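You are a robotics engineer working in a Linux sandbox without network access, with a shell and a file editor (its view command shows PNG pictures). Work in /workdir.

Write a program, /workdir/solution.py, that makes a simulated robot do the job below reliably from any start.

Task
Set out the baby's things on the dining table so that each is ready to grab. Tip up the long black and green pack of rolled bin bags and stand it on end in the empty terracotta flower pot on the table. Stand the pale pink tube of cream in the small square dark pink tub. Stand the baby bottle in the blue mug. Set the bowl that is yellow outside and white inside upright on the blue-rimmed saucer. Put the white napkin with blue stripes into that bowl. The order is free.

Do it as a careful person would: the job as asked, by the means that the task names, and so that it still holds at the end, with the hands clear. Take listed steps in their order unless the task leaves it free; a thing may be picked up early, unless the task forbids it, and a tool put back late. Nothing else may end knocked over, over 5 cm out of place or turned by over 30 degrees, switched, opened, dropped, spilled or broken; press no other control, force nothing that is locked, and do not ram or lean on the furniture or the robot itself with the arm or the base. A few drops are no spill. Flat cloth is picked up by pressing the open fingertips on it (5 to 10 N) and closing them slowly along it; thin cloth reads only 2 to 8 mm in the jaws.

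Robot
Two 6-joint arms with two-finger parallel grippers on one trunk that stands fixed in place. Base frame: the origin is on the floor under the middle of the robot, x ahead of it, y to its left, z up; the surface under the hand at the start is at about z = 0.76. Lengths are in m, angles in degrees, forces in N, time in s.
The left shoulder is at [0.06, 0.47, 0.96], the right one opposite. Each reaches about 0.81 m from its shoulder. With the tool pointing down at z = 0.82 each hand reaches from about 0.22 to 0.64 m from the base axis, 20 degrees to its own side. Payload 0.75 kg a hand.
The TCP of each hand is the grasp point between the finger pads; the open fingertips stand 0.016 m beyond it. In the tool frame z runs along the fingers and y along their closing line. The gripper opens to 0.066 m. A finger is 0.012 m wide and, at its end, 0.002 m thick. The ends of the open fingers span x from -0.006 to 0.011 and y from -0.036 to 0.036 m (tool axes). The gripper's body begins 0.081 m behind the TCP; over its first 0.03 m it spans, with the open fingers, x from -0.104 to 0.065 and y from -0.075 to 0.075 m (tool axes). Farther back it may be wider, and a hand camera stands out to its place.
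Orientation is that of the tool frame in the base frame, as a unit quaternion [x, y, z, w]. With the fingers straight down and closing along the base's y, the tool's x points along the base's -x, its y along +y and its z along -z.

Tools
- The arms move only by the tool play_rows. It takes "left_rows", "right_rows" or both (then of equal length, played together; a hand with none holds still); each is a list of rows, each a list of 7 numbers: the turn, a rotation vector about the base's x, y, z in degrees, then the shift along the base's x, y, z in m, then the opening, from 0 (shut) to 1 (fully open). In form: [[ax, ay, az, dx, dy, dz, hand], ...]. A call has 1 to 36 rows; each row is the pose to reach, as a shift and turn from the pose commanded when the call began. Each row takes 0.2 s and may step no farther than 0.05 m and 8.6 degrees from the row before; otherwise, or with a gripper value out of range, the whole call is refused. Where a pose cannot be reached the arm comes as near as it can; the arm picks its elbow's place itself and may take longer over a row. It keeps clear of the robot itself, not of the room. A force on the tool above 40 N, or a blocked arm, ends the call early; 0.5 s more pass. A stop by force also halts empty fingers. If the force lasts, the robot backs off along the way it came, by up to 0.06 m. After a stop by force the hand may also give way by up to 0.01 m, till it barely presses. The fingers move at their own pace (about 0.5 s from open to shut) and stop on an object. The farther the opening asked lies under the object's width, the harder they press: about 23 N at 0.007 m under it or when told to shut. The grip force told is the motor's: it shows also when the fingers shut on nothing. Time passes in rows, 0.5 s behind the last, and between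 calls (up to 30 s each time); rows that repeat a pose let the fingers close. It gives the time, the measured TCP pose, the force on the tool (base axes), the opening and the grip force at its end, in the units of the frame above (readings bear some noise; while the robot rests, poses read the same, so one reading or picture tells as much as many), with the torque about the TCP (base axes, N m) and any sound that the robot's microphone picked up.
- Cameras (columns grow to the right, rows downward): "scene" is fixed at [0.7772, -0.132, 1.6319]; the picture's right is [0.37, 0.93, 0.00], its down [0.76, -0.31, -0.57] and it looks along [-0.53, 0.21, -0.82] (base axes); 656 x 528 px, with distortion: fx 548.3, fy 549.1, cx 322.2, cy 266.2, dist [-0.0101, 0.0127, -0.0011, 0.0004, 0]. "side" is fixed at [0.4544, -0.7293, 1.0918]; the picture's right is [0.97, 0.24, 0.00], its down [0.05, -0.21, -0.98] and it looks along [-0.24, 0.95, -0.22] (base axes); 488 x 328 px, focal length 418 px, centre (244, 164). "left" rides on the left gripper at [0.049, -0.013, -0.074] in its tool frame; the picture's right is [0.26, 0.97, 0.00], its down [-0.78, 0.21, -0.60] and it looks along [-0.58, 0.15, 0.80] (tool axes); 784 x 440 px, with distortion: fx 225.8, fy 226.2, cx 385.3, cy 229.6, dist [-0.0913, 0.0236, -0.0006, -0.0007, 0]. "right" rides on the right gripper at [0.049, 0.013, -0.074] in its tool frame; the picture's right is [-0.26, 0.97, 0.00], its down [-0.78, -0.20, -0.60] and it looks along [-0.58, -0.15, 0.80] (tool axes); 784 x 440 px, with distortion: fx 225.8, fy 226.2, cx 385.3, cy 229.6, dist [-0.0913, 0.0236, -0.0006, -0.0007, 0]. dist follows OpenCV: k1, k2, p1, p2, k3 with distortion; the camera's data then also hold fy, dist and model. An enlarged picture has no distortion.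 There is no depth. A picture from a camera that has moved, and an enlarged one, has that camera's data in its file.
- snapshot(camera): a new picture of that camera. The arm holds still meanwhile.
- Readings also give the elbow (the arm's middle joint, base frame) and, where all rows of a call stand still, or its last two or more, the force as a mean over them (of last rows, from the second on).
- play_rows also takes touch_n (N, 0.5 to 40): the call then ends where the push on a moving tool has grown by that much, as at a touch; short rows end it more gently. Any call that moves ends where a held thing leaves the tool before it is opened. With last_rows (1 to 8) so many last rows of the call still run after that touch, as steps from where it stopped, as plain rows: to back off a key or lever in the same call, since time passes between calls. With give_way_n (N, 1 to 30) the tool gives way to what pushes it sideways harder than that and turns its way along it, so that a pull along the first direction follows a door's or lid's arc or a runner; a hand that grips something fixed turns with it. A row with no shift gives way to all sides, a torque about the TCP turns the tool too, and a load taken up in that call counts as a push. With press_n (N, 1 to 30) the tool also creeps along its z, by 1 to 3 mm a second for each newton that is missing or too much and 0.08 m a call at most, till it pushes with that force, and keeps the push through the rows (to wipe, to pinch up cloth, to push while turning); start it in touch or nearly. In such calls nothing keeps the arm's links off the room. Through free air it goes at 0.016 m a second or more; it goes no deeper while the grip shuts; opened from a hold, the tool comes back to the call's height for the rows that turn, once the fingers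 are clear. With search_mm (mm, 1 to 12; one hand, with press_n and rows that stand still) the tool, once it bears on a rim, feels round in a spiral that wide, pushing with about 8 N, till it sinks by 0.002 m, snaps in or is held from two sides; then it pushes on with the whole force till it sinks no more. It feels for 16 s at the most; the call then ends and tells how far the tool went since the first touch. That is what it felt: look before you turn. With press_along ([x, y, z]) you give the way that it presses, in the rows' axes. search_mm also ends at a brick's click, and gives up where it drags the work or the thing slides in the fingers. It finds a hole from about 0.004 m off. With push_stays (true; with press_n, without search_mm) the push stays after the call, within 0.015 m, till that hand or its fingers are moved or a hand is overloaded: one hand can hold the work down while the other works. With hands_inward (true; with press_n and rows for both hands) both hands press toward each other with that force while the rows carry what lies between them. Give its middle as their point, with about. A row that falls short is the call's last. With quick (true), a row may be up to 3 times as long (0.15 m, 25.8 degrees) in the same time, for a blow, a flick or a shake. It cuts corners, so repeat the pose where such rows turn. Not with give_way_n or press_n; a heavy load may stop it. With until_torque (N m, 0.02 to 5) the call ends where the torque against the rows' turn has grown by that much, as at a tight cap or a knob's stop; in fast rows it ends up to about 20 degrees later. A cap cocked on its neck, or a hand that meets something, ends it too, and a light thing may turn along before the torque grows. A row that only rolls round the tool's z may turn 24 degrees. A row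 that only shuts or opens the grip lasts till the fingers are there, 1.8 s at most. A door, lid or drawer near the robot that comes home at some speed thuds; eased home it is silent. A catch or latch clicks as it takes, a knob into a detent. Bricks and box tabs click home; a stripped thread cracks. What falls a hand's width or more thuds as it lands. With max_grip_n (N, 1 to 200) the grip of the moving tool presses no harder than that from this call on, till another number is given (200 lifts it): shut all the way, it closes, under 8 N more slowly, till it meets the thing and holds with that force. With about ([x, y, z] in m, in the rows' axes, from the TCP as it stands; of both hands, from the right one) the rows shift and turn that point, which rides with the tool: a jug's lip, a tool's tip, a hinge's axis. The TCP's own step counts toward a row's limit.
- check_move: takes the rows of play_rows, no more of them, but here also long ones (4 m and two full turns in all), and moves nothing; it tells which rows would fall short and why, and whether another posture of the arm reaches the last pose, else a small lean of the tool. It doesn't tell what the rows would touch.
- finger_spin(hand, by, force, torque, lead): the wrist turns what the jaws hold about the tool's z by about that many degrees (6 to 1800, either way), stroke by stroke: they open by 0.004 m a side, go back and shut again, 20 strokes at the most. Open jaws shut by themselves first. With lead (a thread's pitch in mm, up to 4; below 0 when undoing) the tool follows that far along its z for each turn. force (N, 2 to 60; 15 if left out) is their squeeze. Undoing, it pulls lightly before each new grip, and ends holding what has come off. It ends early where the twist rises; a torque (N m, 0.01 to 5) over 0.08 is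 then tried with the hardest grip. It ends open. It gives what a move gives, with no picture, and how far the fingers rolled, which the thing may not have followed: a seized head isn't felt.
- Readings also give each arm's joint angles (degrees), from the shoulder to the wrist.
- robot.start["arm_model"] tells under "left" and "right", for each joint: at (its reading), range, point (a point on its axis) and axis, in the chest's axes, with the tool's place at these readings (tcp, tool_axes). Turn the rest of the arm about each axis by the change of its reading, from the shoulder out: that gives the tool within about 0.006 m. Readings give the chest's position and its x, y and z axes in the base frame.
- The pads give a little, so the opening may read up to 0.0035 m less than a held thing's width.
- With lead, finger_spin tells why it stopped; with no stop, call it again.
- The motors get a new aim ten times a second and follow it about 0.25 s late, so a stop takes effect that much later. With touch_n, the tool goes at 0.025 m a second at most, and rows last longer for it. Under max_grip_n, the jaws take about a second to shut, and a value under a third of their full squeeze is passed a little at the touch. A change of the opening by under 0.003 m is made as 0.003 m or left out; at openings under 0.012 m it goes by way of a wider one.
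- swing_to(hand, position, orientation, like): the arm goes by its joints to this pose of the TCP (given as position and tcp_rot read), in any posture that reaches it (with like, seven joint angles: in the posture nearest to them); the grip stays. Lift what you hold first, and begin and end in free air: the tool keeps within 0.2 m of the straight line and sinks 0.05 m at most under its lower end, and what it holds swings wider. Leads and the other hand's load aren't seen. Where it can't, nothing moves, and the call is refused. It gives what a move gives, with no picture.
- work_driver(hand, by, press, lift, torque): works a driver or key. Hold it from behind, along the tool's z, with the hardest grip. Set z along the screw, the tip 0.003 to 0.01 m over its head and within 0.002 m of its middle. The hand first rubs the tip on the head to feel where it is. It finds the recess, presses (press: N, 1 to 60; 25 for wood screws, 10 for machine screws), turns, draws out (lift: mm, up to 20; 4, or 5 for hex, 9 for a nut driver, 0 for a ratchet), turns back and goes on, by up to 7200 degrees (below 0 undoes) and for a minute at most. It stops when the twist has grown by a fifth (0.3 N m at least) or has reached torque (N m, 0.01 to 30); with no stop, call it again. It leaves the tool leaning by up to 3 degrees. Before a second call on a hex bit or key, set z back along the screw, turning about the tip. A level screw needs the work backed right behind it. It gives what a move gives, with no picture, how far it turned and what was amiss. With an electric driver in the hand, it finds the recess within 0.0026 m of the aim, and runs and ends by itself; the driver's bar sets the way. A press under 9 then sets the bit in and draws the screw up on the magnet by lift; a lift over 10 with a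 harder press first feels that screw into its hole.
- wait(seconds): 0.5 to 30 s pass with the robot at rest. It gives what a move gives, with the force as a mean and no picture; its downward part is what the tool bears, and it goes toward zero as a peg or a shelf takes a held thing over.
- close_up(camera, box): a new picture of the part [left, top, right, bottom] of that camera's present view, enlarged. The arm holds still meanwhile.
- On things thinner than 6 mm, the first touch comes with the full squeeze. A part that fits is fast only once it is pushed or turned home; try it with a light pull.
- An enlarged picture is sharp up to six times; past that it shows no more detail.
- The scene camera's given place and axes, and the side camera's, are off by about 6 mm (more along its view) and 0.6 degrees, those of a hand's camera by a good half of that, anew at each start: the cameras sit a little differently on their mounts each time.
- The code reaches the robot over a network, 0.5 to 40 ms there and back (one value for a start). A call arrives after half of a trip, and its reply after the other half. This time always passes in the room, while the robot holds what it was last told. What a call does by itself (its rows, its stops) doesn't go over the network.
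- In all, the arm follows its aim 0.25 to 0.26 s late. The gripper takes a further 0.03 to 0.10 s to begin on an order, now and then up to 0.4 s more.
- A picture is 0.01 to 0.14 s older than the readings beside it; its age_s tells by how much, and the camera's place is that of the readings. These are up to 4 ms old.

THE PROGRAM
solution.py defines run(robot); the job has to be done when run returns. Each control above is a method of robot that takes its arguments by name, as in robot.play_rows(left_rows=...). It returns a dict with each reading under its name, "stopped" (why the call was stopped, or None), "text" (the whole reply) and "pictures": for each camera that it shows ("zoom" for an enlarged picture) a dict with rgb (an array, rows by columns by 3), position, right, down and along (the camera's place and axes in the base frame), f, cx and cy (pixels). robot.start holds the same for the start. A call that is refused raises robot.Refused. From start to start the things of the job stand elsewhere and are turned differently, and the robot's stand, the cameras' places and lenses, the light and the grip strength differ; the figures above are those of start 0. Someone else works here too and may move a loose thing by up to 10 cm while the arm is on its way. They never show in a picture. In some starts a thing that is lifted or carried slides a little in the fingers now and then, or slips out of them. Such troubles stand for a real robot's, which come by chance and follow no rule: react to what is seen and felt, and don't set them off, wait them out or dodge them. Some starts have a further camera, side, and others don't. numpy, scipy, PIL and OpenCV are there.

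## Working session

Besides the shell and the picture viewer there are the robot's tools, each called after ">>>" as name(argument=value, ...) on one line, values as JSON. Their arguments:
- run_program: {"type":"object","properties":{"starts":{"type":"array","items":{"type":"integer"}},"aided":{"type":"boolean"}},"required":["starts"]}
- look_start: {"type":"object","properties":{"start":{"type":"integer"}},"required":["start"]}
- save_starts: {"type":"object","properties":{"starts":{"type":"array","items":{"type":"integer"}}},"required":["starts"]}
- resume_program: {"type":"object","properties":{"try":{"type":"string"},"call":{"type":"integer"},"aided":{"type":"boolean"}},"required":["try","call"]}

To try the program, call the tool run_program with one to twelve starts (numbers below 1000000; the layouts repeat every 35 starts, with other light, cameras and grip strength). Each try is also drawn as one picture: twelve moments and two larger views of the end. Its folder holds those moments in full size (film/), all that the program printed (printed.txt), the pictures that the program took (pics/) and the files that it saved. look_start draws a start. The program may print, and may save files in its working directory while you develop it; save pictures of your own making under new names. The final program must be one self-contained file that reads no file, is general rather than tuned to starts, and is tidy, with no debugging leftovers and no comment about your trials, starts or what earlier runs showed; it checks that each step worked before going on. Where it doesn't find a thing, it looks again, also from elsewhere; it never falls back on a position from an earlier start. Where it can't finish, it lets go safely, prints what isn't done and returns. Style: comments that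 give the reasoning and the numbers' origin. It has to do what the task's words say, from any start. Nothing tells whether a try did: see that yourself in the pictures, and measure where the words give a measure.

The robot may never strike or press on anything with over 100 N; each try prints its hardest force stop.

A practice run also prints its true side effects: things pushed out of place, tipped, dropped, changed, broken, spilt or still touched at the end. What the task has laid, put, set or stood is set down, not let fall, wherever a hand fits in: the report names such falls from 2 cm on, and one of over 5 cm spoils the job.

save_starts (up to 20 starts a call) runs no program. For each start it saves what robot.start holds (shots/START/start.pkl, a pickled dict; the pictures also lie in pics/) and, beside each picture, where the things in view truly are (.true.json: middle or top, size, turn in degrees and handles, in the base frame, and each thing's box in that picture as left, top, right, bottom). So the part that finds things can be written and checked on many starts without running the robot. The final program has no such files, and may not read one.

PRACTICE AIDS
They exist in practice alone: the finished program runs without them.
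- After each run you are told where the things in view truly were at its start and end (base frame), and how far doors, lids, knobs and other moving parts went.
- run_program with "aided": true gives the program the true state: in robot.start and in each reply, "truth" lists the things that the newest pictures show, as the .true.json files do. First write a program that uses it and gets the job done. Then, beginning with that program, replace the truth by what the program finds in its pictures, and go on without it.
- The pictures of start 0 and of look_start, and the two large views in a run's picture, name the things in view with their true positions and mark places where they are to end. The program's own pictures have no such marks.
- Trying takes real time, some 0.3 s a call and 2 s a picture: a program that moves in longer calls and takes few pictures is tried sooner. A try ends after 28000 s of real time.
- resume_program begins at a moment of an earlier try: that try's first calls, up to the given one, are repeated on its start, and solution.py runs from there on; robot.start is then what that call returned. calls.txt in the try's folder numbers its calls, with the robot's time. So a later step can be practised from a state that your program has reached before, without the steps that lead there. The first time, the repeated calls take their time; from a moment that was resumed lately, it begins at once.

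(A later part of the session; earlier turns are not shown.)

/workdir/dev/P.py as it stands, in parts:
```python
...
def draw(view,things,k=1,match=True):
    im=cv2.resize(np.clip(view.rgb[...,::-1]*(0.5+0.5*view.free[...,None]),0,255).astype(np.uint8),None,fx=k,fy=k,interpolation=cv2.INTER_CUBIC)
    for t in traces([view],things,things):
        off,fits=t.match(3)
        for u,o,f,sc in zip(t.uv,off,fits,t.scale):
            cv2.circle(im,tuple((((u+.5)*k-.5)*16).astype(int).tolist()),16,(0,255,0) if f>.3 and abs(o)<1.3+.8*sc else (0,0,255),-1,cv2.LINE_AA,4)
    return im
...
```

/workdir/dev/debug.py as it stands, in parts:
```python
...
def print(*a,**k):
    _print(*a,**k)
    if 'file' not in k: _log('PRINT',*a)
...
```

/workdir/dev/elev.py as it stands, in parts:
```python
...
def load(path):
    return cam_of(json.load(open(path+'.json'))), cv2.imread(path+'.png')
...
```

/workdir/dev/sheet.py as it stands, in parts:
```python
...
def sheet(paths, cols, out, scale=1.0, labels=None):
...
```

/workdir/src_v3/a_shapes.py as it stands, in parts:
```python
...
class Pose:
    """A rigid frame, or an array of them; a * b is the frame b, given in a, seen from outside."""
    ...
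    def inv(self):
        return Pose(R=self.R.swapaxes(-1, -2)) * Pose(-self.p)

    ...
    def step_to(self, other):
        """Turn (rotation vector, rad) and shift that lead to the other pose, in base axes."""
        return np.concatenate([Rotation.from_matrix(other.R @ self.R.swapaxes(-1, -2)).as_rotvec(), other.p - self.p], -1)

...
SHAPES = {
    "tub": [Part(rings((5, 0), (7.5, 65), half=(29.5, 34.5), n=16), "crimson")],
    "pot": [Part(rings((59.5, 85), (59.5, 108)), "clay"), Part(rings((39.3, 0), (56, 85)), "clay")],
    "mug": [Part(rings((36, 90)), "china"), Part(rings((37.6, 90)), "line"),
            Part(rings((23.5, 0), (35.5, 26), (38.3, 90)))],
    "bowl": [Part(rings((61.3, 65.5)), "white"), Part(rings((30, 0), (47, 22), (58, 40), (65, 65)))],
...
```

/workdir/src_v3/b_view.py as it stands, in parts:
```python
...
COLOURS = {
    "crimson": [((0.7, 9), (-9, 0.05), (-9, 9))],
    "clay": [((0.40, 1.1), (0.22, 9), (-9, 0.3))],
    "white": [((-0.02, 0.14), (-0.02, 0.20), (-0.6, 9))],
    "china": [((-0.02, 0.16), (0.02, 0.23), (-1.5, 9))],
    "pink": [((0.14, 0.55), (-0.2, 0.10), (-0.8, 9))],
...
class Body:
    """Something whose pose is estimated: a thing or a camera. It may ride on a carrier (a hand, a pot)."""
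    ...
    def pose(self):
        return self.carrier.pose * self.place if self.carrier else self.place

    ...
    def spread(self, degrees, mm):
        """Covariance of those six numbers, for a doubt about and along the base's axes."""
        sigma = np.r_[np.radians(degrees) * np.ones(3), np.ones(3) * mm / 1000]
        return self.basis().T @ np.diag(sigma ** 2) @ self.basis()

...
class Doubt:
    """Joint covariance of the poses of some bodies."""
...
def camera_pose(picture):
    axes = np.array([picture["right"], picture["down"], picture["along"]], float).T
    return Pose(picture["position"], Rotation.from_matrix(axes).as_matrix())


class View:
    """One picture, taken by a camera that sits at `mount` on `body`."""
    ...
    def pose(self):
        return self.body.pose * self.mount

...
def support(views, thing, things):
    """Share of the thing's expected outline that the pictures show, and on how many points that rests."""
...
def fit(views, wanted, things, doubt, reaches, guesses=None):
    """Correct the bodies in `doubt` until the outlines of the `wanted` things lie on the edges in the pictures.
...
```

>>> run_program(starts=[60,64,0,3,6,9,16,22,27,33], aided=true)

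```text
start 60: the program ran to its end; ended at 37 s after 21 calls; force stops 0; side effects: none; picture: runs/024_start60/film.png
truly, at the start (base frame, m): roll of bin bags middle [0.279, 0.11, 0.786], turned -90.0 degrees; hand cream tube middle [0.283, -0.091, 0.815], turned 32.0 degrees; pink caddy top [0.395, 0.008, 0.764], turned 111.0 degrees; baby bottle middle [0.332, -0.192, 0.842], turned 161.0 degrees; breakfast bowl middle [0.561, 0.023, 0.793], turned 175.0 degrees; saucer middle [0.314, 0.334, 0.769], turned -168.0 degrees; napkin middle [0.481, 0.371, 0.762], its own corners [[0.397, 0.42, 0.76], [0.397, 0.42, 0.761], [0.396, 0.419, 0.761], [0.397, 0.42, 0.761]], 28% lying open; sponge caddy middle [0.395, 0.008, 0.792], turned 111.0 degrees; tea mug middle [0.512, -0.125, 0.805], turned -68.0 degrees; flower pot middle [0.52, 0.178, 0.814], turned -172.0 degrees; tissue middle [0.425, 0.495, 0.837], its own corners [[0.336, 0.538, 0.828], [0.346, 0.431, 0.837], [0.514, 0.453, 0.828], [0.504, 0.558, 0.836]], 84% lying open; tissue box middle [0.425, 0.495, 0.794], turned -90.0 degrees
truly, at the end (base frame, m): roll of bin bags middle [0.279, 0.11, 0.786], turned -90.0 degrees; hand cream tube middle [0.283, -0.091, 0.815], turned 32.0 degrees; pink caddy top [0.395, 0.008, 0.764], turned 111.0 degrees; baby bottle middle [0.332, -0.192, 0.842], turned 161.0 degrees; breakfast bowl middle [0.561, 0.023, 0.793], turned 175.0 degrees; saucer middle [0.314, 0.334, 0.769], turned -168.0 degrees; napkin middle [0.481, 0.371, 0.762], its own corners [[0.397, 0.42, 0.76], [0.397, 0.42, 0.761], [0.396, 0.419, 0.761], [0.397, 0.42, 0.761]], 28% lying open; sponge caddy middle [0.395, 0.008, 0.792], turned 111.0 degrees; charm magnet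 middle [0.27, 0.644, 1.023], turned 0.0 degrees; charm magnet middle [0.325, 0.644, 1.042], turned 0.0 degrees; tea mug middle [0.512, -0.125, 0.805], turned -68.0 degrees; tissue middle [0.425, 0.495, 0.837], its own corners [[0.336, 0.538, 0.828], [0.346, 0.431, 0.837], [0.514, 0.453, 0.828], [0.504, 0.558, 0.836]], 84% lying open; charm magnet middle [0.39, 0.644, 1.023], turned 0.0 degrees; tea towel middle [0.288, 0.706, 1.124], its own corners [[0.189, 0.643, 1.121], [0.196, 0.643, 1.123], [0.194, 0.645, 1.123], [0.193, 0.656, 1.126]], 27% lying open; tissue box middle [0.425, 0.495, 0.794], turned -90.0 degrees; charm magnet middle [0.47, 0.644, 1.017], turned 0.0 degrees

start 64: the program ran to its end; ended at 39 s after 22 calls; force stops 0; side effects: none; picture: runs/024_start64/film.png
truly, at the start (base frame, m): roll of bin bags middle [0.229, 0.16, 0.786], turned -90.0 degrees; flower pot top [0.351, 0.183, 0.767], turned 80.0 degrees; hand cream tube middle [0.25, -0.028, 0.815], turned 22.0 degrees; pink caddy top [0.347, 0.013, 0.764], turned 116.0 degrees; baby bottle middle [0.262, -0.146, 0.842], turned -87.0 degrees; tea mug top [0.517, -0.09, 0.765], turned -3.0 degrees; breakfast bowl middle [0.555, 0.112, 0.793], turned 84.0 degrees; saucer middle [0.27, 0.35, 0.769], turned -90.0 degrees; napkin middle [0.431, 0.421, 0.762], its own corners [[0.347, 0.47, 0.76], [0.347, 0.47, 0.761], [0.346, 0.469, 0.761], [0.347, 0.47, 0.761]], 28% lying open; flower pot middle [0.351, 0.183, 0.814], turned 80.0 degrees; sponge caddy middle [0.347, 0.013, 0.792], turned 116.0 degrees; tea mug middle [0.531, -0.091, 0.805], turned -3.0 degrees; tissue middle [0.375, 0.545, 0.837], its own corners [[0.286, 0.588, 0.828], [0.296, 0.481,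 0.837], [0.464, 0.503, 0.828], [0.454, 0.608, 0.836]], 84% lying open; tissue box middle [0.375, 0.545, 0.794], turned -90.0 degrees; pompom toy middle [0.584, 0.441, 0.79]; charm magnet middle [0.34, 0.694, 1.023], turned 0.0 degrees
truly, at the end (base frame, m): roll of bin bags middle [0.229, 0.16, 0.786], turned -90.0 degrees; flower pot top [0.351, 0.183, 0.767], turned 80.0 degrees; hand cream tube middle [0.25, -0.028, 0.815], turned 22.0 degrees; pink caddy top [0.347, 0.013, 0.764], turned 116.0 degrees; baby bottle middle [0.262, -0.146, 0.842], turned -87.0 degrees; tea mug top [0.517, -0.09, 0.765], turned -3.0 degrees; breakfast bowl middle [0.555, 0.112, 0.793], turned 84.0 degrees; saucer middle [0.27, 0.35, 0.769], turned -90.0 degrees; napkin middle [0.431, 0.421, 0.762], its own corners [[0.347, 0.47, 0.76], [0.347, 0.47, 0.761], [0.346, 0.469, 0.761], [0.347, 0.47, 0.761]], 28% lying open; sponge caddy middle [0.347, 0.013, 0.792], turned 116.0 degrees; flower pot middle [0.351, 0.183, 0.814], turned 80.0 degrees; charm magnet middle [0.22, 0.694, 1.023], turned 0.0 degrees; tissue middle [0.375, 0.545, 0.837], its own corners [[0.286, 0.588, 0.828], [0.296, 0.481, 0.837], [0.464, 0.503, 0.828], [0.454, 0.608, 0.836]], 84% lying open; charm magnet middle [0.275, 0.694, 1.042], turned 0.0 degrees; tea mug middle [0.531, -0.091, 0.805], turned -3.0 degrees; tissue box middle [0.375, 0.545, 0.794], turned -90.0 degrees

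start 0: the program ran to its end; ended at 38 s after 22 calls; force stops 0; side effects: none; picture: runs/024_start0/film.png
truly, at the start (base frame, m): roll of bin bags middle [0.229, 0.16, 0.786], turned -90.0 degrees; flower pot top [0.37, 0.16, 0.767], turned -90.0 degrees; hand cream tube middle [0.323, -0.073, 0.815], turned -96.0 degrees; pink caddy top [0.323, 0.027, 0.764], turned 118.0 degrees; baby bottle middle [0.28, -0.149, 0.842], turned 12.0 degrees; tea mug top [0.41, -0.138, 0.765], turned 89.0 degrees; breakfast bowl middle [0.536, 0.071, 0.793], turned -9.0 degrees; saucer middle [0.27, 0.35, 0.769], turned -90.0 degrees; napkin middle [0.431, 0.421, 0.762], its own corners [[0.347, 0.47, 0.76], [0.347, 0.47, 0.761], [0.346, 0.469, 0.761], [0.347, 0.47, 0.761]], 28% lying open; sponge caddy middle [0.323, 0.027, 0.792], turned 118.0 degrees; tea mug middle [0.41, -0.124, 0.805], turned 89.0 degrees; flower pot middle [0.37, 0.16, 0.814], turned -90.0 degrees
truly, at the end (base frame, m): roll of bin bags middle [0.229, 0.16, 0.786], turned -90.0 degrees; flower pot top [0.37, 0.16, 0.767], turned -90.0 degrees; hand cream tube middle [0.323, -0.073, 0.815], turned -96.0 degrees; pink caddy top [0.323, 0.027, 0.764], turned 118.0 degrees; baby bottle middle [0.28, -0.149, 0.842], turned 12.0 degrees; tea mug top [0.41, -0.138, 0.765], turned 89.0 degrees; breakfast bowl middle [0.536, 0.071, 0.793], turned -9.0 degrees; saucer middle [0.27, 0.35, 0.769], turned -90.0 degrees; napkin middle [0.431, 0.421, 0.762], its own corners [[0.347, 0.47, 0.76], [0.347, 0.47, 0.761], [0.346, 0.469, 0.761], [0.347, 0.47, 0.761]], 28% lying open; sponge caddy middle [0.323, 0.027, 0.792], turned 118.0 degrees; tea mug middle [0.41, -0.124, 0.805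], turned 89.0 degrees; flower pot middle [0.37, 0.16, 0.814], turned -90.0 degrees; charm magnet middle [0.22, 0.694, 1.023], turned 0.0 degrees; tissue middle [0.375, 0.545, 0.837], its own corners [[0.286, 0.588, 0.828], [0.296, 0.481, 0.837], [0.465, 0.503, 0.828], [0.455, 0.608, 0.836]], 84% lying open; charm magnet middle [0.275, 0.694, 1.042], turned 0.0 degrees; tissue box middle [0.375, 0.545, 0.794], turned -90.0 degrees

start 3: the program ran to its end; ended at 37 s after 21 calls; force stops 0; side effects: none; picture: runs/024_start3/film.png
truly, at the start (base frame, m): roll of bin bags middle [0.279, 0.11, 0.786], turned -90.0 degrees; flower pot top [0.391, 0.092, 0.767], turned 171.0 degrees; hand cream tube middle [0.308, -0.083, 0.815], turned -109.0 degrees; pink caddy top [0.393, -0.047, 0.764], turned 168.0 degrees; baby bottle middle [0.325, -0.153, 0.842], turned 96.0 degrees; tea mug top [0.435, -0.195, 0.765], turned 13.0 degrees; breakfast bowl middle [0.599, 0.048, 0.793], turned 2.0 degrees; saucer middle [0.32, 0.3, 0.769], turned -90.0 degrees; napkin middle [0.481, 0.371, 0.762], its own corners [[0.397, 0.42, 0.76], [0.397, 0.42, 0.761], [0.396, 0.419, 0.761], [0.397, 0.42, 0.761]], 28% lying open; sponge caddy middle [0.393, -0.047, 0.792], turned 168.0 degrees; flower pot middle [0.391, 0.092, 0.814], turned 171.0 degrees; tea mug middle [0.449, -0.192, 0.805], turned 13.0 degrees; tissue middle [0.425, 0.495, 0.837], its own corners [[0.336, 0.538, 0.828], [0.346, 0.431, 0.837], [0.514, 0.453, 0.828], [0.504, 0.558, 0.836]], 84% lying open; tissue box middle [0.425, 0.495, 0.794], turned -90.0 degrees; charm magnet middle [0.325, 0.644, 1.042], turned 0.0 degrees; charm magnet middle [0.39, 0.644, 1.023], turned 0.0 degrees
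truly, at the end (base frame, m): roll of bin bags middle [0.279, 0.11, 0.786], turned -90.0 degrees; hand cream tube middle [0.308, -0.083, 0.815], turned -109.0 degrees; pink caddy top [0.393, -0.047, 0.764], turned 168.0 degrees; baby bottle middle [0.325, -0.153, 0.842], turned 96.0 degrees; tea mug top [0.435, -0.195, 0.765], turned 13.0 degrees; breakfast bowl middle [0.599, 0.048, 0.793], turned 2.0 degrees; saucer middle [0.32, 0.3, 0.769], turned -90.0 degrees; napkin middle [0.481, 0.371, 0.762], its own corners [[0.397, 0.42, 0.76], [0.397, 0.42, 0.761], [0.396, 0.419, 0.761], [0.397, 0.42, 0.761]], 28% lying open; sponge caddy middle [0.393, -0.047, 0.792], turned 168.0 degrees; flower pot middle [0.391, 0.092, 0.814], turned 171.0 degrees; tea mug middle [0.449, -0.192, 0.805], turned 13.0 degrees; charm magnet middle [0.27, 0.644, 1.023], turned 0.0 degrees; charm magnet middle [0.325, 0.644, 1.042], turned 0.0 degrees; tissue middle [0.425, 0.495, 0.837], its own corners [[0.336, 0.538, 0.828], [0.346, 0.431, 0.837], [0.514, 0.453, 0.828], [0.504, 0.558, 0.836]], 84% lying open; charm magnet middle [0.39, 0.644, 1.023], turned 0.0 degrees; tea towel middle [0.288, 0.706, 1.124], its own corners [[0.189, 0.643, 1.121], [0.196, 0.643, 1.123], [0.194, 0.645, 1.123], [0.193, 0.656, 1.126]], 27% lying open

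start 6: the program ran to its end; ended at 38 s after 21 calls; force stops 0; side effects: none; picture: runs/024_start6/film.png
truly, at the start (base frame, m): roll of bin bags middle [0.279, 0.11, 0.786], turned -90.0 degrees; flower pot top [0.416, 0.131, 0.767], turned -87.0 degrees; hand cream tube middle [0.305, -0.034, 0.815], turned 120.0 degrees; pink caddy top [0.477, -0.037, 0.764], turned -170.0 degrees; baby bottle middle [0.287, -0.196, 0.842], turned -52.0 degrees; tea mug top [0.444, -0.201, 0.765], turned 162.0 degrees; breakfast bowl middle [0.596, 0.107, 0.793], turned 83.0 degrees; saucer middle [0.32, 0.3, 0.769], turned -90.0 degrees; napkin middle [0.481, 0.371, 0.762], its own corners [[0.397, 0.42, 0.76], [0.397, 0.42, 0.761], [0.396, 0.419, 0.761], [0.397, 0.42, 0.761]], 28% lying open; flower pot middle [0.416, 0.131, 0.814], turned -87.0 degrees; tea mug middle [0.43, -0.197, 0.805], turned 162.0 degrees; sponge caddy middle [0.477, -0.037, 0.792], turned -170.0 degrees; tissue middle [0.425, 0.495, 0.837], its own corners [[0.336, 0.538, 0.828], [0.346, 0.431, 0.837], [0.514, 0.453, 0.828], [0.504, 0.558, 0.836]], 84% lying open; tissue box middle [0.425, 0.495, 0.794], turned -90.0 degrees
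truly, at the end (base frame, m): roll of bin bags middle [0.279, 0.11, 0.786], turned -90.0 degrees; hand cream tube middle [0.305, -0.034, 0.815], turned 120.0 degrees; pink caddy top [0.477, -0.037, 0.764], turned -170.0 degrees; baby bottle middle [0.287, -0.196, 0.842], turned -52.0 degrees; tea mug top [0.444, -0.201, 0.765], turned 162.0 degrees; breakfast bowl middle [0.596, 0.107, 0.793], turned 83.0 degrees; saucer middle [0.32, 0.3, 0.769], turned -90.0 degrees; napkin middle [0.481, 0.371, 0.762], its own corners [[0.397, 0.42, 0.76], [0.397, 0.42, 0.761], [0.396, 0.419, 0.761], [0.397, 0.42, 0.761]], 28% lying open; charm magnet middle [0.27, 0.644, 1.023], turned 0.0 degrees; tea mug middle [0.43, -0.197, 0.805], turned 162.0 degrees; charm magnet middle [0.325, 0.644, 1.042], turned 0.0 degrees; flower pot middle [0.416, 0.131, 0.814], turned -87.0 degrees; sponge caddy middle [0.477, -0.037, 0.792], turned -170.0 degrees; tissue middle [0.425, 0.495, 0.837], its own corners [[0.336, 0.538, 0.828], [0.346, 0.431, 0.837], [0.514, 0.453, 0.828], [0.504, 0.558, 0.836]], 84% lying open; charm magnet middle [0.39, 0.644, 1.023], turned 0.0 degrees; tea towel middle [0.288, 0.706, 1.124], its own corners [[0.189, 0.643, 1.121], [0.196, 0.643, 1.123], [0.194, 0.645, 1.123], [0.193, 0.656, 1.126]], 27% lying open

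start 9: the program ran to its end; ended at 38 s after 22 calls; force stops 0; side effects: none; picture: runs/024_start9/film.png
truly, at the start (base frame, m): roll of bin bags middle [0.279, 0.16, 0.786], turned -90.0 degrees; flower pot top [0.502, 0.204, 0.767], turned -67.0 degrees; hand cream tube middle [0.343, 0.108, 0.815], turned -178.0 degrees; pink caddy top [0.405, 0.007, 0.764], turned -70.0 degrees; baby bottle middle [0.329, -0.112, 0.842], turned 115.0 degrees; tea mug top [0.419, -0.149, 0.765], turned 91.0 degrees; breakfast bowl middle [0.553, -0.066, 0.793], turned -6.0 degrees; saucer middle [0.314, 0.356, 0.769], turned -90.0 degrees; napkin middle [0.481, 0.421, 0.762], its own corners [[0.397, 0.47, 0.76], [0.397, 0.47, 0.761], [0.396, 0.469, 0.761], [0.397, 0.47, 0.761]], 28% lying open; flower pot middle [0.502, 0.204, 0.814], turned -67.0 degrees; tissue middle [0.425, 0.545, 0.837], its own corners [[0.336, 0.588, 0.828], [0.346, 0.481, 0.837], [0.515, 0.503, 0.828], [0.505, 0.608, 0.836]], 84% lying open; tissue box middle [0.425, 0.545, 0.794], turned -90.0 degrees; sponge caddy middle [0.405, 0.007, 0.792], turned -70.0 degrees; tea mug middle [0.419, -0.135, 0.805], turned 91.0 degrees; pompom toy middle [0.634, 0.441, 0.79]; charm magnet middle [0.47, 0.694, 1.017], turned 0.0 degrees
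truly, at the end (base frame, m): roll of bin bags middle [0.279, 0.16, 0.786], turned -90.0 degrees; hand cream tube middle [0.343, 0.108, 0.815], turned -178.0 degrees; baby bottle middle [0.329, -0.112, 0.842], turned 115.0 degrees; tea mug top [0.419, -0.149, 0.765], turned 91.0 degrees; breakfast bowl middle [0.553, -0.066, 0.793], turned -6.0 degrees; saucer middle [0.314, 0.356, 0.769], turned -90.0 degrees; napkin middle [0.481, 0.421, 0.762], its own corners [[0.397, 0.47, 0.76], [0.397, 0.47, 0.761], [0.396, 0.469, 0.761], [0.397, 0.47, 0.761]], 28% lying open; tea mug middle [0.419, -0.135, 0.805], turned 91.0 degrees; sponge caddy middle [0.405, 0.007, 0.792], turned -70.0 degrees; charm magnet middle [0.27, 0.694, 1.023], turned 0.0 degrees; charm magnet middle [0.325, 0.694, 1.042], turned 0.0 degrees; tissue middle [0.425, 0.545, 0.837], its own corners [[0.336, 0.588, 0.828], [0.346, 0.481, 0.837], [0.515, 0.503, 0.828], [0.505, 0.608, 0.836]], 84% lying open; charm magnet middle [0.39, 0.694, 1.023], turned 0.0 degrees; tissue box middle [0.425, 0.545, 0.794], turned -90.0 degrees; flower pot middle [0.502, 0.204, 0.814], turned -67.0 degrees

start 16: the program ran to its end; ended at 38 s after 21 calls; force stops 0; side effects: none; picture: runs/024_start16/film.png
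truly, at the start (base frame, m): roll of bin bags middle [0.349, 0.106, 0.786], turned 128.0 degrees; flower pot top [0.54, 0.133, 0.767], turned -161.0 degrees; hand cream tube middle [0.355, -0.13, 0.815], turned -87.0 degrees; pink caddy top [0.388, -0.053, 0.764], turned 87.0 degrees; baby bottle middle [0.292, -0.084, 0.842], turned -110.0 degrees; tea mug top [0.42, -0.15, 0.765], turned -90.0 degrees; breakfast bowl middle [0.581, -0.054, 0.793], turned 119.0 degrees; saucer middle [0.323, 0.347, 0.769], turned -88.0 degrees; napkin middle [0.481, 0.371, 0.762], its own corners [[0.397, 0.42, 0.76], [0.397, 0.42, 0.761], [0.396, 0.419, 0.761], [0.397, 0.42, 0.761]], 28% lying open; tea mug middle [0.42, -0.164, 0.805], turned -90.0 degrees; sponge caddy middle [0.388, -0.053, 0.792], turned 87.0 degrees; flower pot middle [0.54, 0.133, 0.814], turned -161.0 degrees
truly, at the end (base frame, m): roll of bin bags middle [0.349, 0.106, 0.786], turned 128.0 degrees; flower pot top [0.54, 0.133, 0.767], turned -161.0 degrees; hand cream tube middle [0.355, -0.13, 0.815], turned -87.0 degrees; pink caddy top [0.388, -0.053, 0.764], turned 87.0 degrees; baby bottle middle [0.292, -0.084, 0.842], turned -110.0 degrees; tea mug top [0.42, -0.15, 0.765], turned -90.0 degrees; breakfast bowl middle [0.581, -0.054, 0.793], turned 119.0 degrees; saucer middle [0.323, 0.347, 0.769], turned -88.0 degrees; napkin middle [0.481, 0.371, 0.762], its own corners [[0.397, 0.42, 0.76], [0.397, 0.42, 0.761], [0.396, 0.419, 0.761], [0.397, 0.42, 0.761]], 28% lying open; sponge caddy middle [0.388, -0.053, 0.792], turned 87.0 degrees; tea mug middle [0.42, -0.164, 0.805], turned -90.0 degrees; charm magnet middle [0.325, 0.644, 1.042], turned 0.0 degrees; tissue middle [0.425, 0.495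, 0.837], its own corners [[0.336, 0.538, 0.828], [0.346, 0.431, 0.837], [0.514, 0.453, 0.828], [0.505, 0.558, 0.836]], 84% lying open; charm magnet middle [0.39, 0.644, 1.023], turned 0.0 degrees; tea towel middle [0.288, 0.706, 1.124], its own corners [[0.189, 0.643, 1.121], [0.196, 0.643, 1.123], [0.194, 0.645, 1.123], [0.193, 0.656, 1.126]], 27% lying open; tissue box middle [0.425, 0.495, 0.794], turned -90.0 degrees

start 22: the program ran to its end; ended at 36 s after 21 calls; force stops 0; side effects: none; picture: runs/024_start22/film.png
truly, at the start (base frame, m): roll of bin bags middle [0.279, 0.11, 0.786], turned -90.0 degrees; flower pot top [0.453, 0.127, 0.767], turned 180.0 degrees; hand cream tube middle [0.33, -0.091, 0.815], turned 159.0 degrees; pink caddy top [0.368, -0.01, 0.764], turned -178.0 degrees; baby bottle middle [0.312, -0.16, 0.842], turned 156.0 degrees; tea mug top [0.457, -0.169, 0.765], turned 150.0 degrees; breakfast bowl middle [0.604, 0.065, 0.793], turned -6.0 degrees; saucer middle [0.32, 0.3, 0.769], turned -90.0 degrees; napkin middle [0.481, 0.371, 0.762], its own corners [[0.397, 0.42, 0.76], [0.397, 0.42, 0.761], [0.396, 0.419, 0.761], [0.397, 0.42, 0.761]], 28% lying open; flower pot middle [0.453, 0.127, 0.814], turned 180.0 degrees; sponge caddy middle [0.368, -0.01, 0.792], turned -178.0 degrees; tea mug middle [0.445, -0.162, 0.805], turned 150.0 degrees; tissue middle [0.425, 0.495, 0.837], its own corners [[0.336, 0.538, 0.828], [0.346, 0.431, 0.837], [0.514, 0.453, 0.828], [0.505, 0.558, 0.836]], 84% lying open; tissue box middle [0.425, 0.495, 0.794], turned -90.0 degrees; charm magnet middle [0.325, 0.644, 1.042], turned 0.0 degrees; charm magnet middle [0.39, 0.644, 1.023], turned 0.0 degrees
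truly, at the end (base frame, m): roll of bin bags middle [0.279, 0.11, 0.786], turned -90.0 degrees; flower pot top [0.453, 0.127, 0.767], turned 180.0 degrees; hand cream tube middle [0.33, -0.091, 0.815], turned 159.0 degrees; pink caddy top [0.368, -0.01, 0.764], turned -178.0 degrees; baby bottle middle [0.312, -0.16, 0.842], turned 156.0 degrees; tea mug top [0.457, -0.169, 0.765], turned 150.0 degrees; breakfast bowl middle [0.604, 0.065, 0.793], turned -6.0 degrees; saucer middle [0.32, 0.3, 0.769], turned -90.0 degrees; napkin middle [0.481, 0.371, 0.762], its own corners [[0.397, 0.42, 0.76], [0.397, 0.42, 0.761], [0.396, 0.419, 0.761], [0.397, 0.42, 0.761]], 28% lying open; sponge caddy middle [0.368, -0.01, 0.792], turned -178.0 degrees; charm magnet middle [0.27, 0.644, 1.023], turned 0.0 degrees; tea mug middle [0.445, -0.162, 0.805], turned 150.0 degrees; charm magnet middle [0.325, 0.644, 1.042], turned 0.0 degrees; flower pot middle [0.453, 0.127, 0.814], turned 180.0 degrees; tissue middle [0.425, 0.495, 0.837], its own corners [[0.336, 0.538, 0.828], [0.346, 0.431, 0.837], [0.514, 0.453, 0.828], [0.505, 0.558, 0.836]], 84% lying open; charm magnet middle [0.39, 0.644, 1.023], turned 0.0 degrees

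start 27: the program ran to its end; ended at 37 s after 21 calls; force stops 0; side effects: none; picture: runs/024_start27/film.png
truly, at the start (base frame, m): roll of bin bags middle [0.218, 0.122, 0.786], turned -90.0 degrees; flower pot top [0.372, 0.096, 0.767], turned 104.0 degrees; hand cream tube middle [0.246, -0.065, 0.815], turned 93.0 degrees; pink caddy top [0.34, -0.03, 0.764], turned -90.0 degrees; baby bottle middle [0.247, -0.143, 0.842], turned -172.0 degrees; tea mug top [0.375, -0.135, 0.765], turned -172.0 degrees; breakfast bowl middle [0.551, 0.041, 0.793], turned -59.0 degrees; saucer middle [0.27, 0.3, 0.769], turned -90.0 degrees; napkin middle [0.431, 0.371, 0.762], its own corners [[0.347, 0.42, 0.76], [0.347, 0.42, 0.761], [0.346, 0.419, 0.761], [0.347, 0.42, 0.761]], 28% lying open; tea mug middle [0.361, -0.137, 0.805], turned -172.0 degrees; sponge caddy middle [0.34, -0.03, 0.792], turned -90.0 degrees; flower pot middle [0.372, 0.096, 0.814], turned 104.0 degrees; tissue middle [0.375, 0.495, 0.837], its own corners [[0.286, 0.538, 0.828], [0.296, 0.431, 0.837], [0.464, 0.453, 0.828], [0.455, 0.558, 0.836]], 84% lying open; tissue box middle [0.375, 0.495, 0.794], turned -90.0 degrees; pompom toy middle [0.584, 0.391, 0.79]
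truly, at the end (base frame, m): roll of bin bags middle [0.218, 0.122, 0.786], turned -90.0 degrees; hand cream tube middle [0.246, -0.065, 0.815], turned 93.0 degrees; pink caddy top [0.34, -0.03, 0.764], turned -90.0 degrees; baby bottle middle [0.247, -0.143, 0.842], turned -172.0 degrees; tea mug top [0.375, -0.135, 0.765], turned -172.0 degrees; breakfast bowl middle [0.551, 0.041, 0.793], turned -59.0 degrees; saucer middle [0.27, 0.3, 0.769], turned -90.0 degrees; napkin middle [0.431, 0.371, 0.762], its own corners [[0.347, 0.42, 0.76], [0.347, 0.42, 0.761], [0.346, 0.419, 0.761], [0.347, 0.42, 0.761]], 28% lying open; sponge caddy middle [0.34, -0.03, 0.792], turned -90.0 degrees; tea mug middle [0.361, -0.137, 0.805], turned -172.0 degrees; flower pot middle [0.372, 0.096, 0.814], turned 104.0 degrees; charm magnet middle [0.22, 0.644, 1.023], turned 0.0 degrees; charm magnet middle [0.275, 0.644, 1.042], turned 0.0 degrees; tissue middle [0.375, 0.495, 0.837], its own corners [[0.286, 0.538, 0.828], [0.296, 0.431, 0.837], [0.464, 0.453, 0.828], [0.455, 0.558, 0.836]], 84% lying open; charm magnet middle [0.34, 0.644, 1.023], turned 0.0 degrees; tissue box middle [0.375, 0.495, 0.794], turned -90.0 degrees

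start 33: the program ran to its end; ended at 39 s after 22 calls; force stops 0; side effects: none; picture: runs/024_start33/film.png
truly, at the start (base frame, m): roll of bin bags middle [0.279, 0.16, 0.786], turned -90.0 degrees; flower pot top [0.42, 0.16, 0.767], turned -90.0 degrees; hand cream tube middle [0.315, -0.052, 0.815], turned 154.0 degrees; pink caddy top [0.416, 0.016, 0.764], turned -87.0 degrees; baby bottle middle [0.329, -0.147, 0.842], turned -119.0 degrees; tea mug top [0.458, -0.146, 0.765], turned -157.0 degrees; breakfast bowl middle [0.603, 0.169, 0.793], turned -94.0 degrees; saucer middle [0.32, 0.35, 0.769], turned -90.0 degrees; napkin middle [0.481, 0.421, 0.762], its own corners [[0.397, 0.47, 0.76], [0.397, 0.47, 0.761], [0.396, 0.469, 0.761], [0.397, 0.47, 0.761]], 28% lying open; sponge caddy middle [0.416, 0.016, 0.792], turned -87.0 degrees; tea mug middle [0.445, -0.152, 0.805], turned -157.0 degrees; flower pot middle [0.42, 0.16, 0.814], turned -90.0 degrees
truly, at the end (base frame, m): roll of bin bags middle [0.279, 0.16, 0.786], turned -90.0 degrees; flower pot top [0.42, 0.16, 0.767], turned -90.0 degrees; hand cream tube middle [0.315, -0.052, 0.815], turned 154.0 degrees; baby bottle middle [0.329, -0.147, 0.842], turned -119.0 degrees; tea mug top [0.458, -0.146, 0.765], turned -157.0 degrees; breakfast bowl middle [0.603, 0.169, 0.793], turned -94.0 degrees; saucer middle [0.32, 0.35, 0.769], turned -90.0 degrees; napkin middle [0.481, 0.421, 0.762], its own corners [[0.397, 0.47, 0.76], [0.397, 0.47, 0.761], [0.396, 0.469, 0.761], [0.397, 0.47, 0.761]], 28% lying open; sponge caddy middle [0.416, 0.016, 0.792], turned -87.0 degrees; tea mug middle [0.445, -0.152, 0.805], turned -157.0 degrees; flower pot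 middle [0.42, 0.16, 0.814], turned -90.0 degrees; charm magnet middle [0.27, 0.694, 1.023], turned 0.0 degrees; charm magnet middle [0.325, 0.694, 1.042], turned 0.0 degrees; tissue middle [0.425, 0.545, 0.837], its own corners [[0.336, 0.588, 0.828], [0.346, 0.481, 0.837], [0.514, 0.503, 0.828], [0.504, 0.608, 0.836]], 84% lying open; tissue box middle [0.425, 0.545, 0.794], turned -90.0 degrees; charm magnet middle [0.39, 0.694, 1.023], turned 0.0 degrees
```

```bash
cd /workdir && cat > dev/q2.py <<'EOF'
import sys; sys.path.insert(0,'dev')
from P import *; from sheet import sheet
COLOURS['dark']=[((-9,0.7),(-0.5,0.6),(-9,-0.75))]
def seat(pics,colour,sub,reaches=(8,5,3,2,1),mode='max'):
    for part in SHAPES['fingers'][:2]: part.colour=colour
    p0,P,R,_=pics[0]; pose=Pose(P,R); mount=pose.inv()*camera_pose(p0)
    pic=dict(p0); st=np.array([pics[k][0]['rgb'] for k in sub])
    pic['rgb']=st.max(0)
    view,tips=View(pic,Body(pose),mount),Body(pose,'fingers')
    fit([view],[tips],[tips],Doubt({tips:tips.spread(0.35,3.5)}),reaches)
    s=Pose().step_to(pose.inv()*tips.pose)
    return s[3:]*1000,support([view],tips,[tips])[0],draw(view,[tips])
if __name__=='__main__':
    ims=[]
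    for f in sorted(glob.glob('runs/024_*/cal.pkl')):
        D=pickle.load(open(f,'rb'))
        for side,pics in D.items():
            o=[seat(pics,'black',[0],(5,3,2,1))]+[seat(pics,'dark',s) for s in ([0,1,2,3,4,5],[0,1,2,3],[0,1,4],[4],[5])]
            print(f[9:16],side[0],*['%s %.2f |'%(np.round(a,1),b) for a,b,_ in o]); ims.append(o[1][2][100:340,200:580])
    sheet(ims[:12],4,'view/d.png')
EOF
python3 dev/q2.py
```

```text
start0/ l [-1.7  2.2  2.1] 0.55 | [-1.8  2.3  2. ] 0.98 | [-1.8  2.3  2. ] 0.98 | [-1.8  2.3  2. ] 0.98 | [-1.7  2.2  2. ] 0.93 | [-1.8  2.3  2.1] 0.95 |
start0/ r [ 1.3  1.5 -1.4] 0.34 | [ 4.1  0.  -8. ] 0.96 | [ 4.1  0.  -8. ] 0.92 | [ 4.1  0.  -7.9] 0.85 | [ 4.2 -0.  -7.8] 0.78 | [ 4.1  0.1 -8. ] 0.92 |
start16 l [ 2.3 -1.9 -2.3] 0.85 | [ 2.3 -1.9 -2.6] 0.97 | [ 2.3 -1.9 -2.5] 0.96 | [ 2.3 -1.9 -2.4] 0.86 | [ 2.3 -1.9 -2.5] 0.91 | [ 2.3 -1.9 -2.4] 0.86 |
start16 r [ 5.   0.5 -0.1] 0.54 | [ 5.5  0.3 -1.7] 0.98 | [ 5.5  0.3 -1.7] 0.98 | [ 5.5  0.3 -1.6] 0.94 | [ 5.6  0.2 -1.5] 0.72 | [ 5.5  0.2 -1.7] 0.96 |
start22 l [-4.9 -0.   4.4] 0.92 | [-4.9  0.1  4.5] 0.94 | [-4.9  0.1  4.5] 0.95 | [-5.   0.1  4.6] 0.96 | [-5.   0.1  4.7] 0.94 | [-4.9  0.   4.5] 0.97 |
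start22 r [ 4.  -0.4  1.7] 0.57 | [ 3.6 -0.1  3.2] 0.93 | [ 3.6 -0.1  3.3] 0.97 | [ 3.6 -0.1  3.3] 0.94 | [ 3.6 -0.2  3.3] 0.66 | [ 3.5 -0.2  3.4] 0.91 |
start27 l [ 0.1 -4.6  1.3] 0.47 | [ 2.7 -7.  -4.2] 0.97 | [ 2.7 -7.  -4.1] 0.97 | [ 2.7 -7.  -4.1] 0.96 | [ 2.7 -7.  -4.1] 0.94 | [ 2.7 -7.  -3.9] 0.94 |
start27 r [ 3.  -2.3 -5.2] 0.48 | [-1.3 -0.3  5.6] 0.95 | [-1.3 -0.3  5.6] 0.95 | [-1.3 -0.3  5.7] 0.95 | [-1.3 -0.3  5.7] 0.81 | [-1.3 -0.3  5.6] 0.91 |
start3/ l [ 1.2 -0.2 -3.7] 0.75 | [ 1.2 -0.3 -3.7] 0.95 | [ 1.2 -0.3 -3.7] 0.95 | [ 1.2 -0.2 -3.7] 0.97 | [ 1.2 -0.2 -3.6] 0.84 | [ 1.2 -0.2 -3.6] 0.97 |
start3/ r [-2.2  0.6  0.2] 0.38 | [-1.1  0.4  1.4] 0.96 | [-1.1  0.4  1.6] 0.94 | [-1.1  0.4  1.7] 0.90 | [-1.   0.3  1.9] 0.56 | [-1.1  0.3  1.8] 0.89 |
start33 l [-3.9 -0.8  3.7] 0.56 | [-5.3  0.3  6. ] 0.97 | [-5.3  0.3  6. ] 0.97 | [-5.3  0.3  5.9] 1.00 | [-5.3  0.3  6. ] 0.91 | [-5.2  0.3  5.9] 0.96 |
start33 r [-1.3 -3.2 -1.9] 0.55 | [-6.1 -1.1  9.4] 0.96 | [-6.1 -1.1  9.5] 0.94 | [-6.1 -1.2  9.7] 0.94 | [-6.1 -1.2  9.7] 0.89 | [-6.2 -1.2  9.6] 0.91 |
start6/ l [ 0.2 -0.7  1.5] 0.77 | [ 0.1 -0.7  1.4] 0.99 | [ 0.1 -0.7  1.4] 0.96 | [ 0.1 -0.6  1.5] 0.98 | [ 0.1 -0.6  1.6] 0.92 | [ 0.1 -0.7  1.4] 0.96 |
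start6/ r [ 5.1  1.  -6. ] 0.42 | [0.2 3.3 1.7] 0.97 | [0.2 3.3 1.8] 0.97 | [0.2 3.3 1.9] 0.90 | [0.2 3.3 1.8] 0.81 | [0.2 3.3 1.8] 0.90 |
start60 l [-1.   3.8  1.4] 0.74 | [-1.   3.8  1.5] 0.97 | [-1.   3.8  1.5] 0.97 | [-1.   3.8  1.3] 0.97 | [-1.   3.8  1.6] 0.89 | [-1.   3.8  1.5] 0.97 |
start60 r [ 1.6 -1.1 -8.8] 0.59 | [-2.5  0.9  4.3] 0.98 | [-2.5  0.9  4.4] 0.95 | [-2.5  0.9  4.4] 0.90 | [-2.4  0.9  4.4] 0.82 | [-2.5  0.9  4.4] 0.90 |
start64 l [-0.7 -0.4 10.7] 0.83 | [-0.7 -0.4 10.8] 0.99 | [-0.7 -0.4 10.8] 0.99 | [-0.7 -0.3 10.8] 0.98 | [-0.8 -0.3 10.8] 0.93 | [-0.8 -0.3 11. ] 0.96 |
start64 r [  1.4  -0.5 -11.8] 0.75 | [-2.7  1.7 -0.2] 0.98 | [-2.7  1.7 -0.2] 0.91 | [-2.8  1.7 -0.1] 0.97 | [-2.8  1.7 -0. ] 0.80 | [-2.7  1.7 -0. ] 0.95 |
start9/ l [ 2.4 -1.7 -2.4] 0.75 | [ 2.4 -1.7 -2.4] 0.97 | [ 2.4 -1.7 -2.4] 0.97 | [ 2.4 -1.7 -2.4] 0.96 | [ 2.4 -1.6 -2.3] 0.90 | [ 2.4 -1.7 -2.4] 0.91 |
start9/ r [-2.4 -2.4 -1.6] 0.59 | [-1.9 -2.6 -3.1] 0.95 | [-1.9 -2.6 -3.1] 0.96 | [-1.8 -2.6 -3. ] 0.95 | [-1.9 -2.6 -3. ] 0.86 | [-2.  -2.6 -2.6] 0.88 |
```

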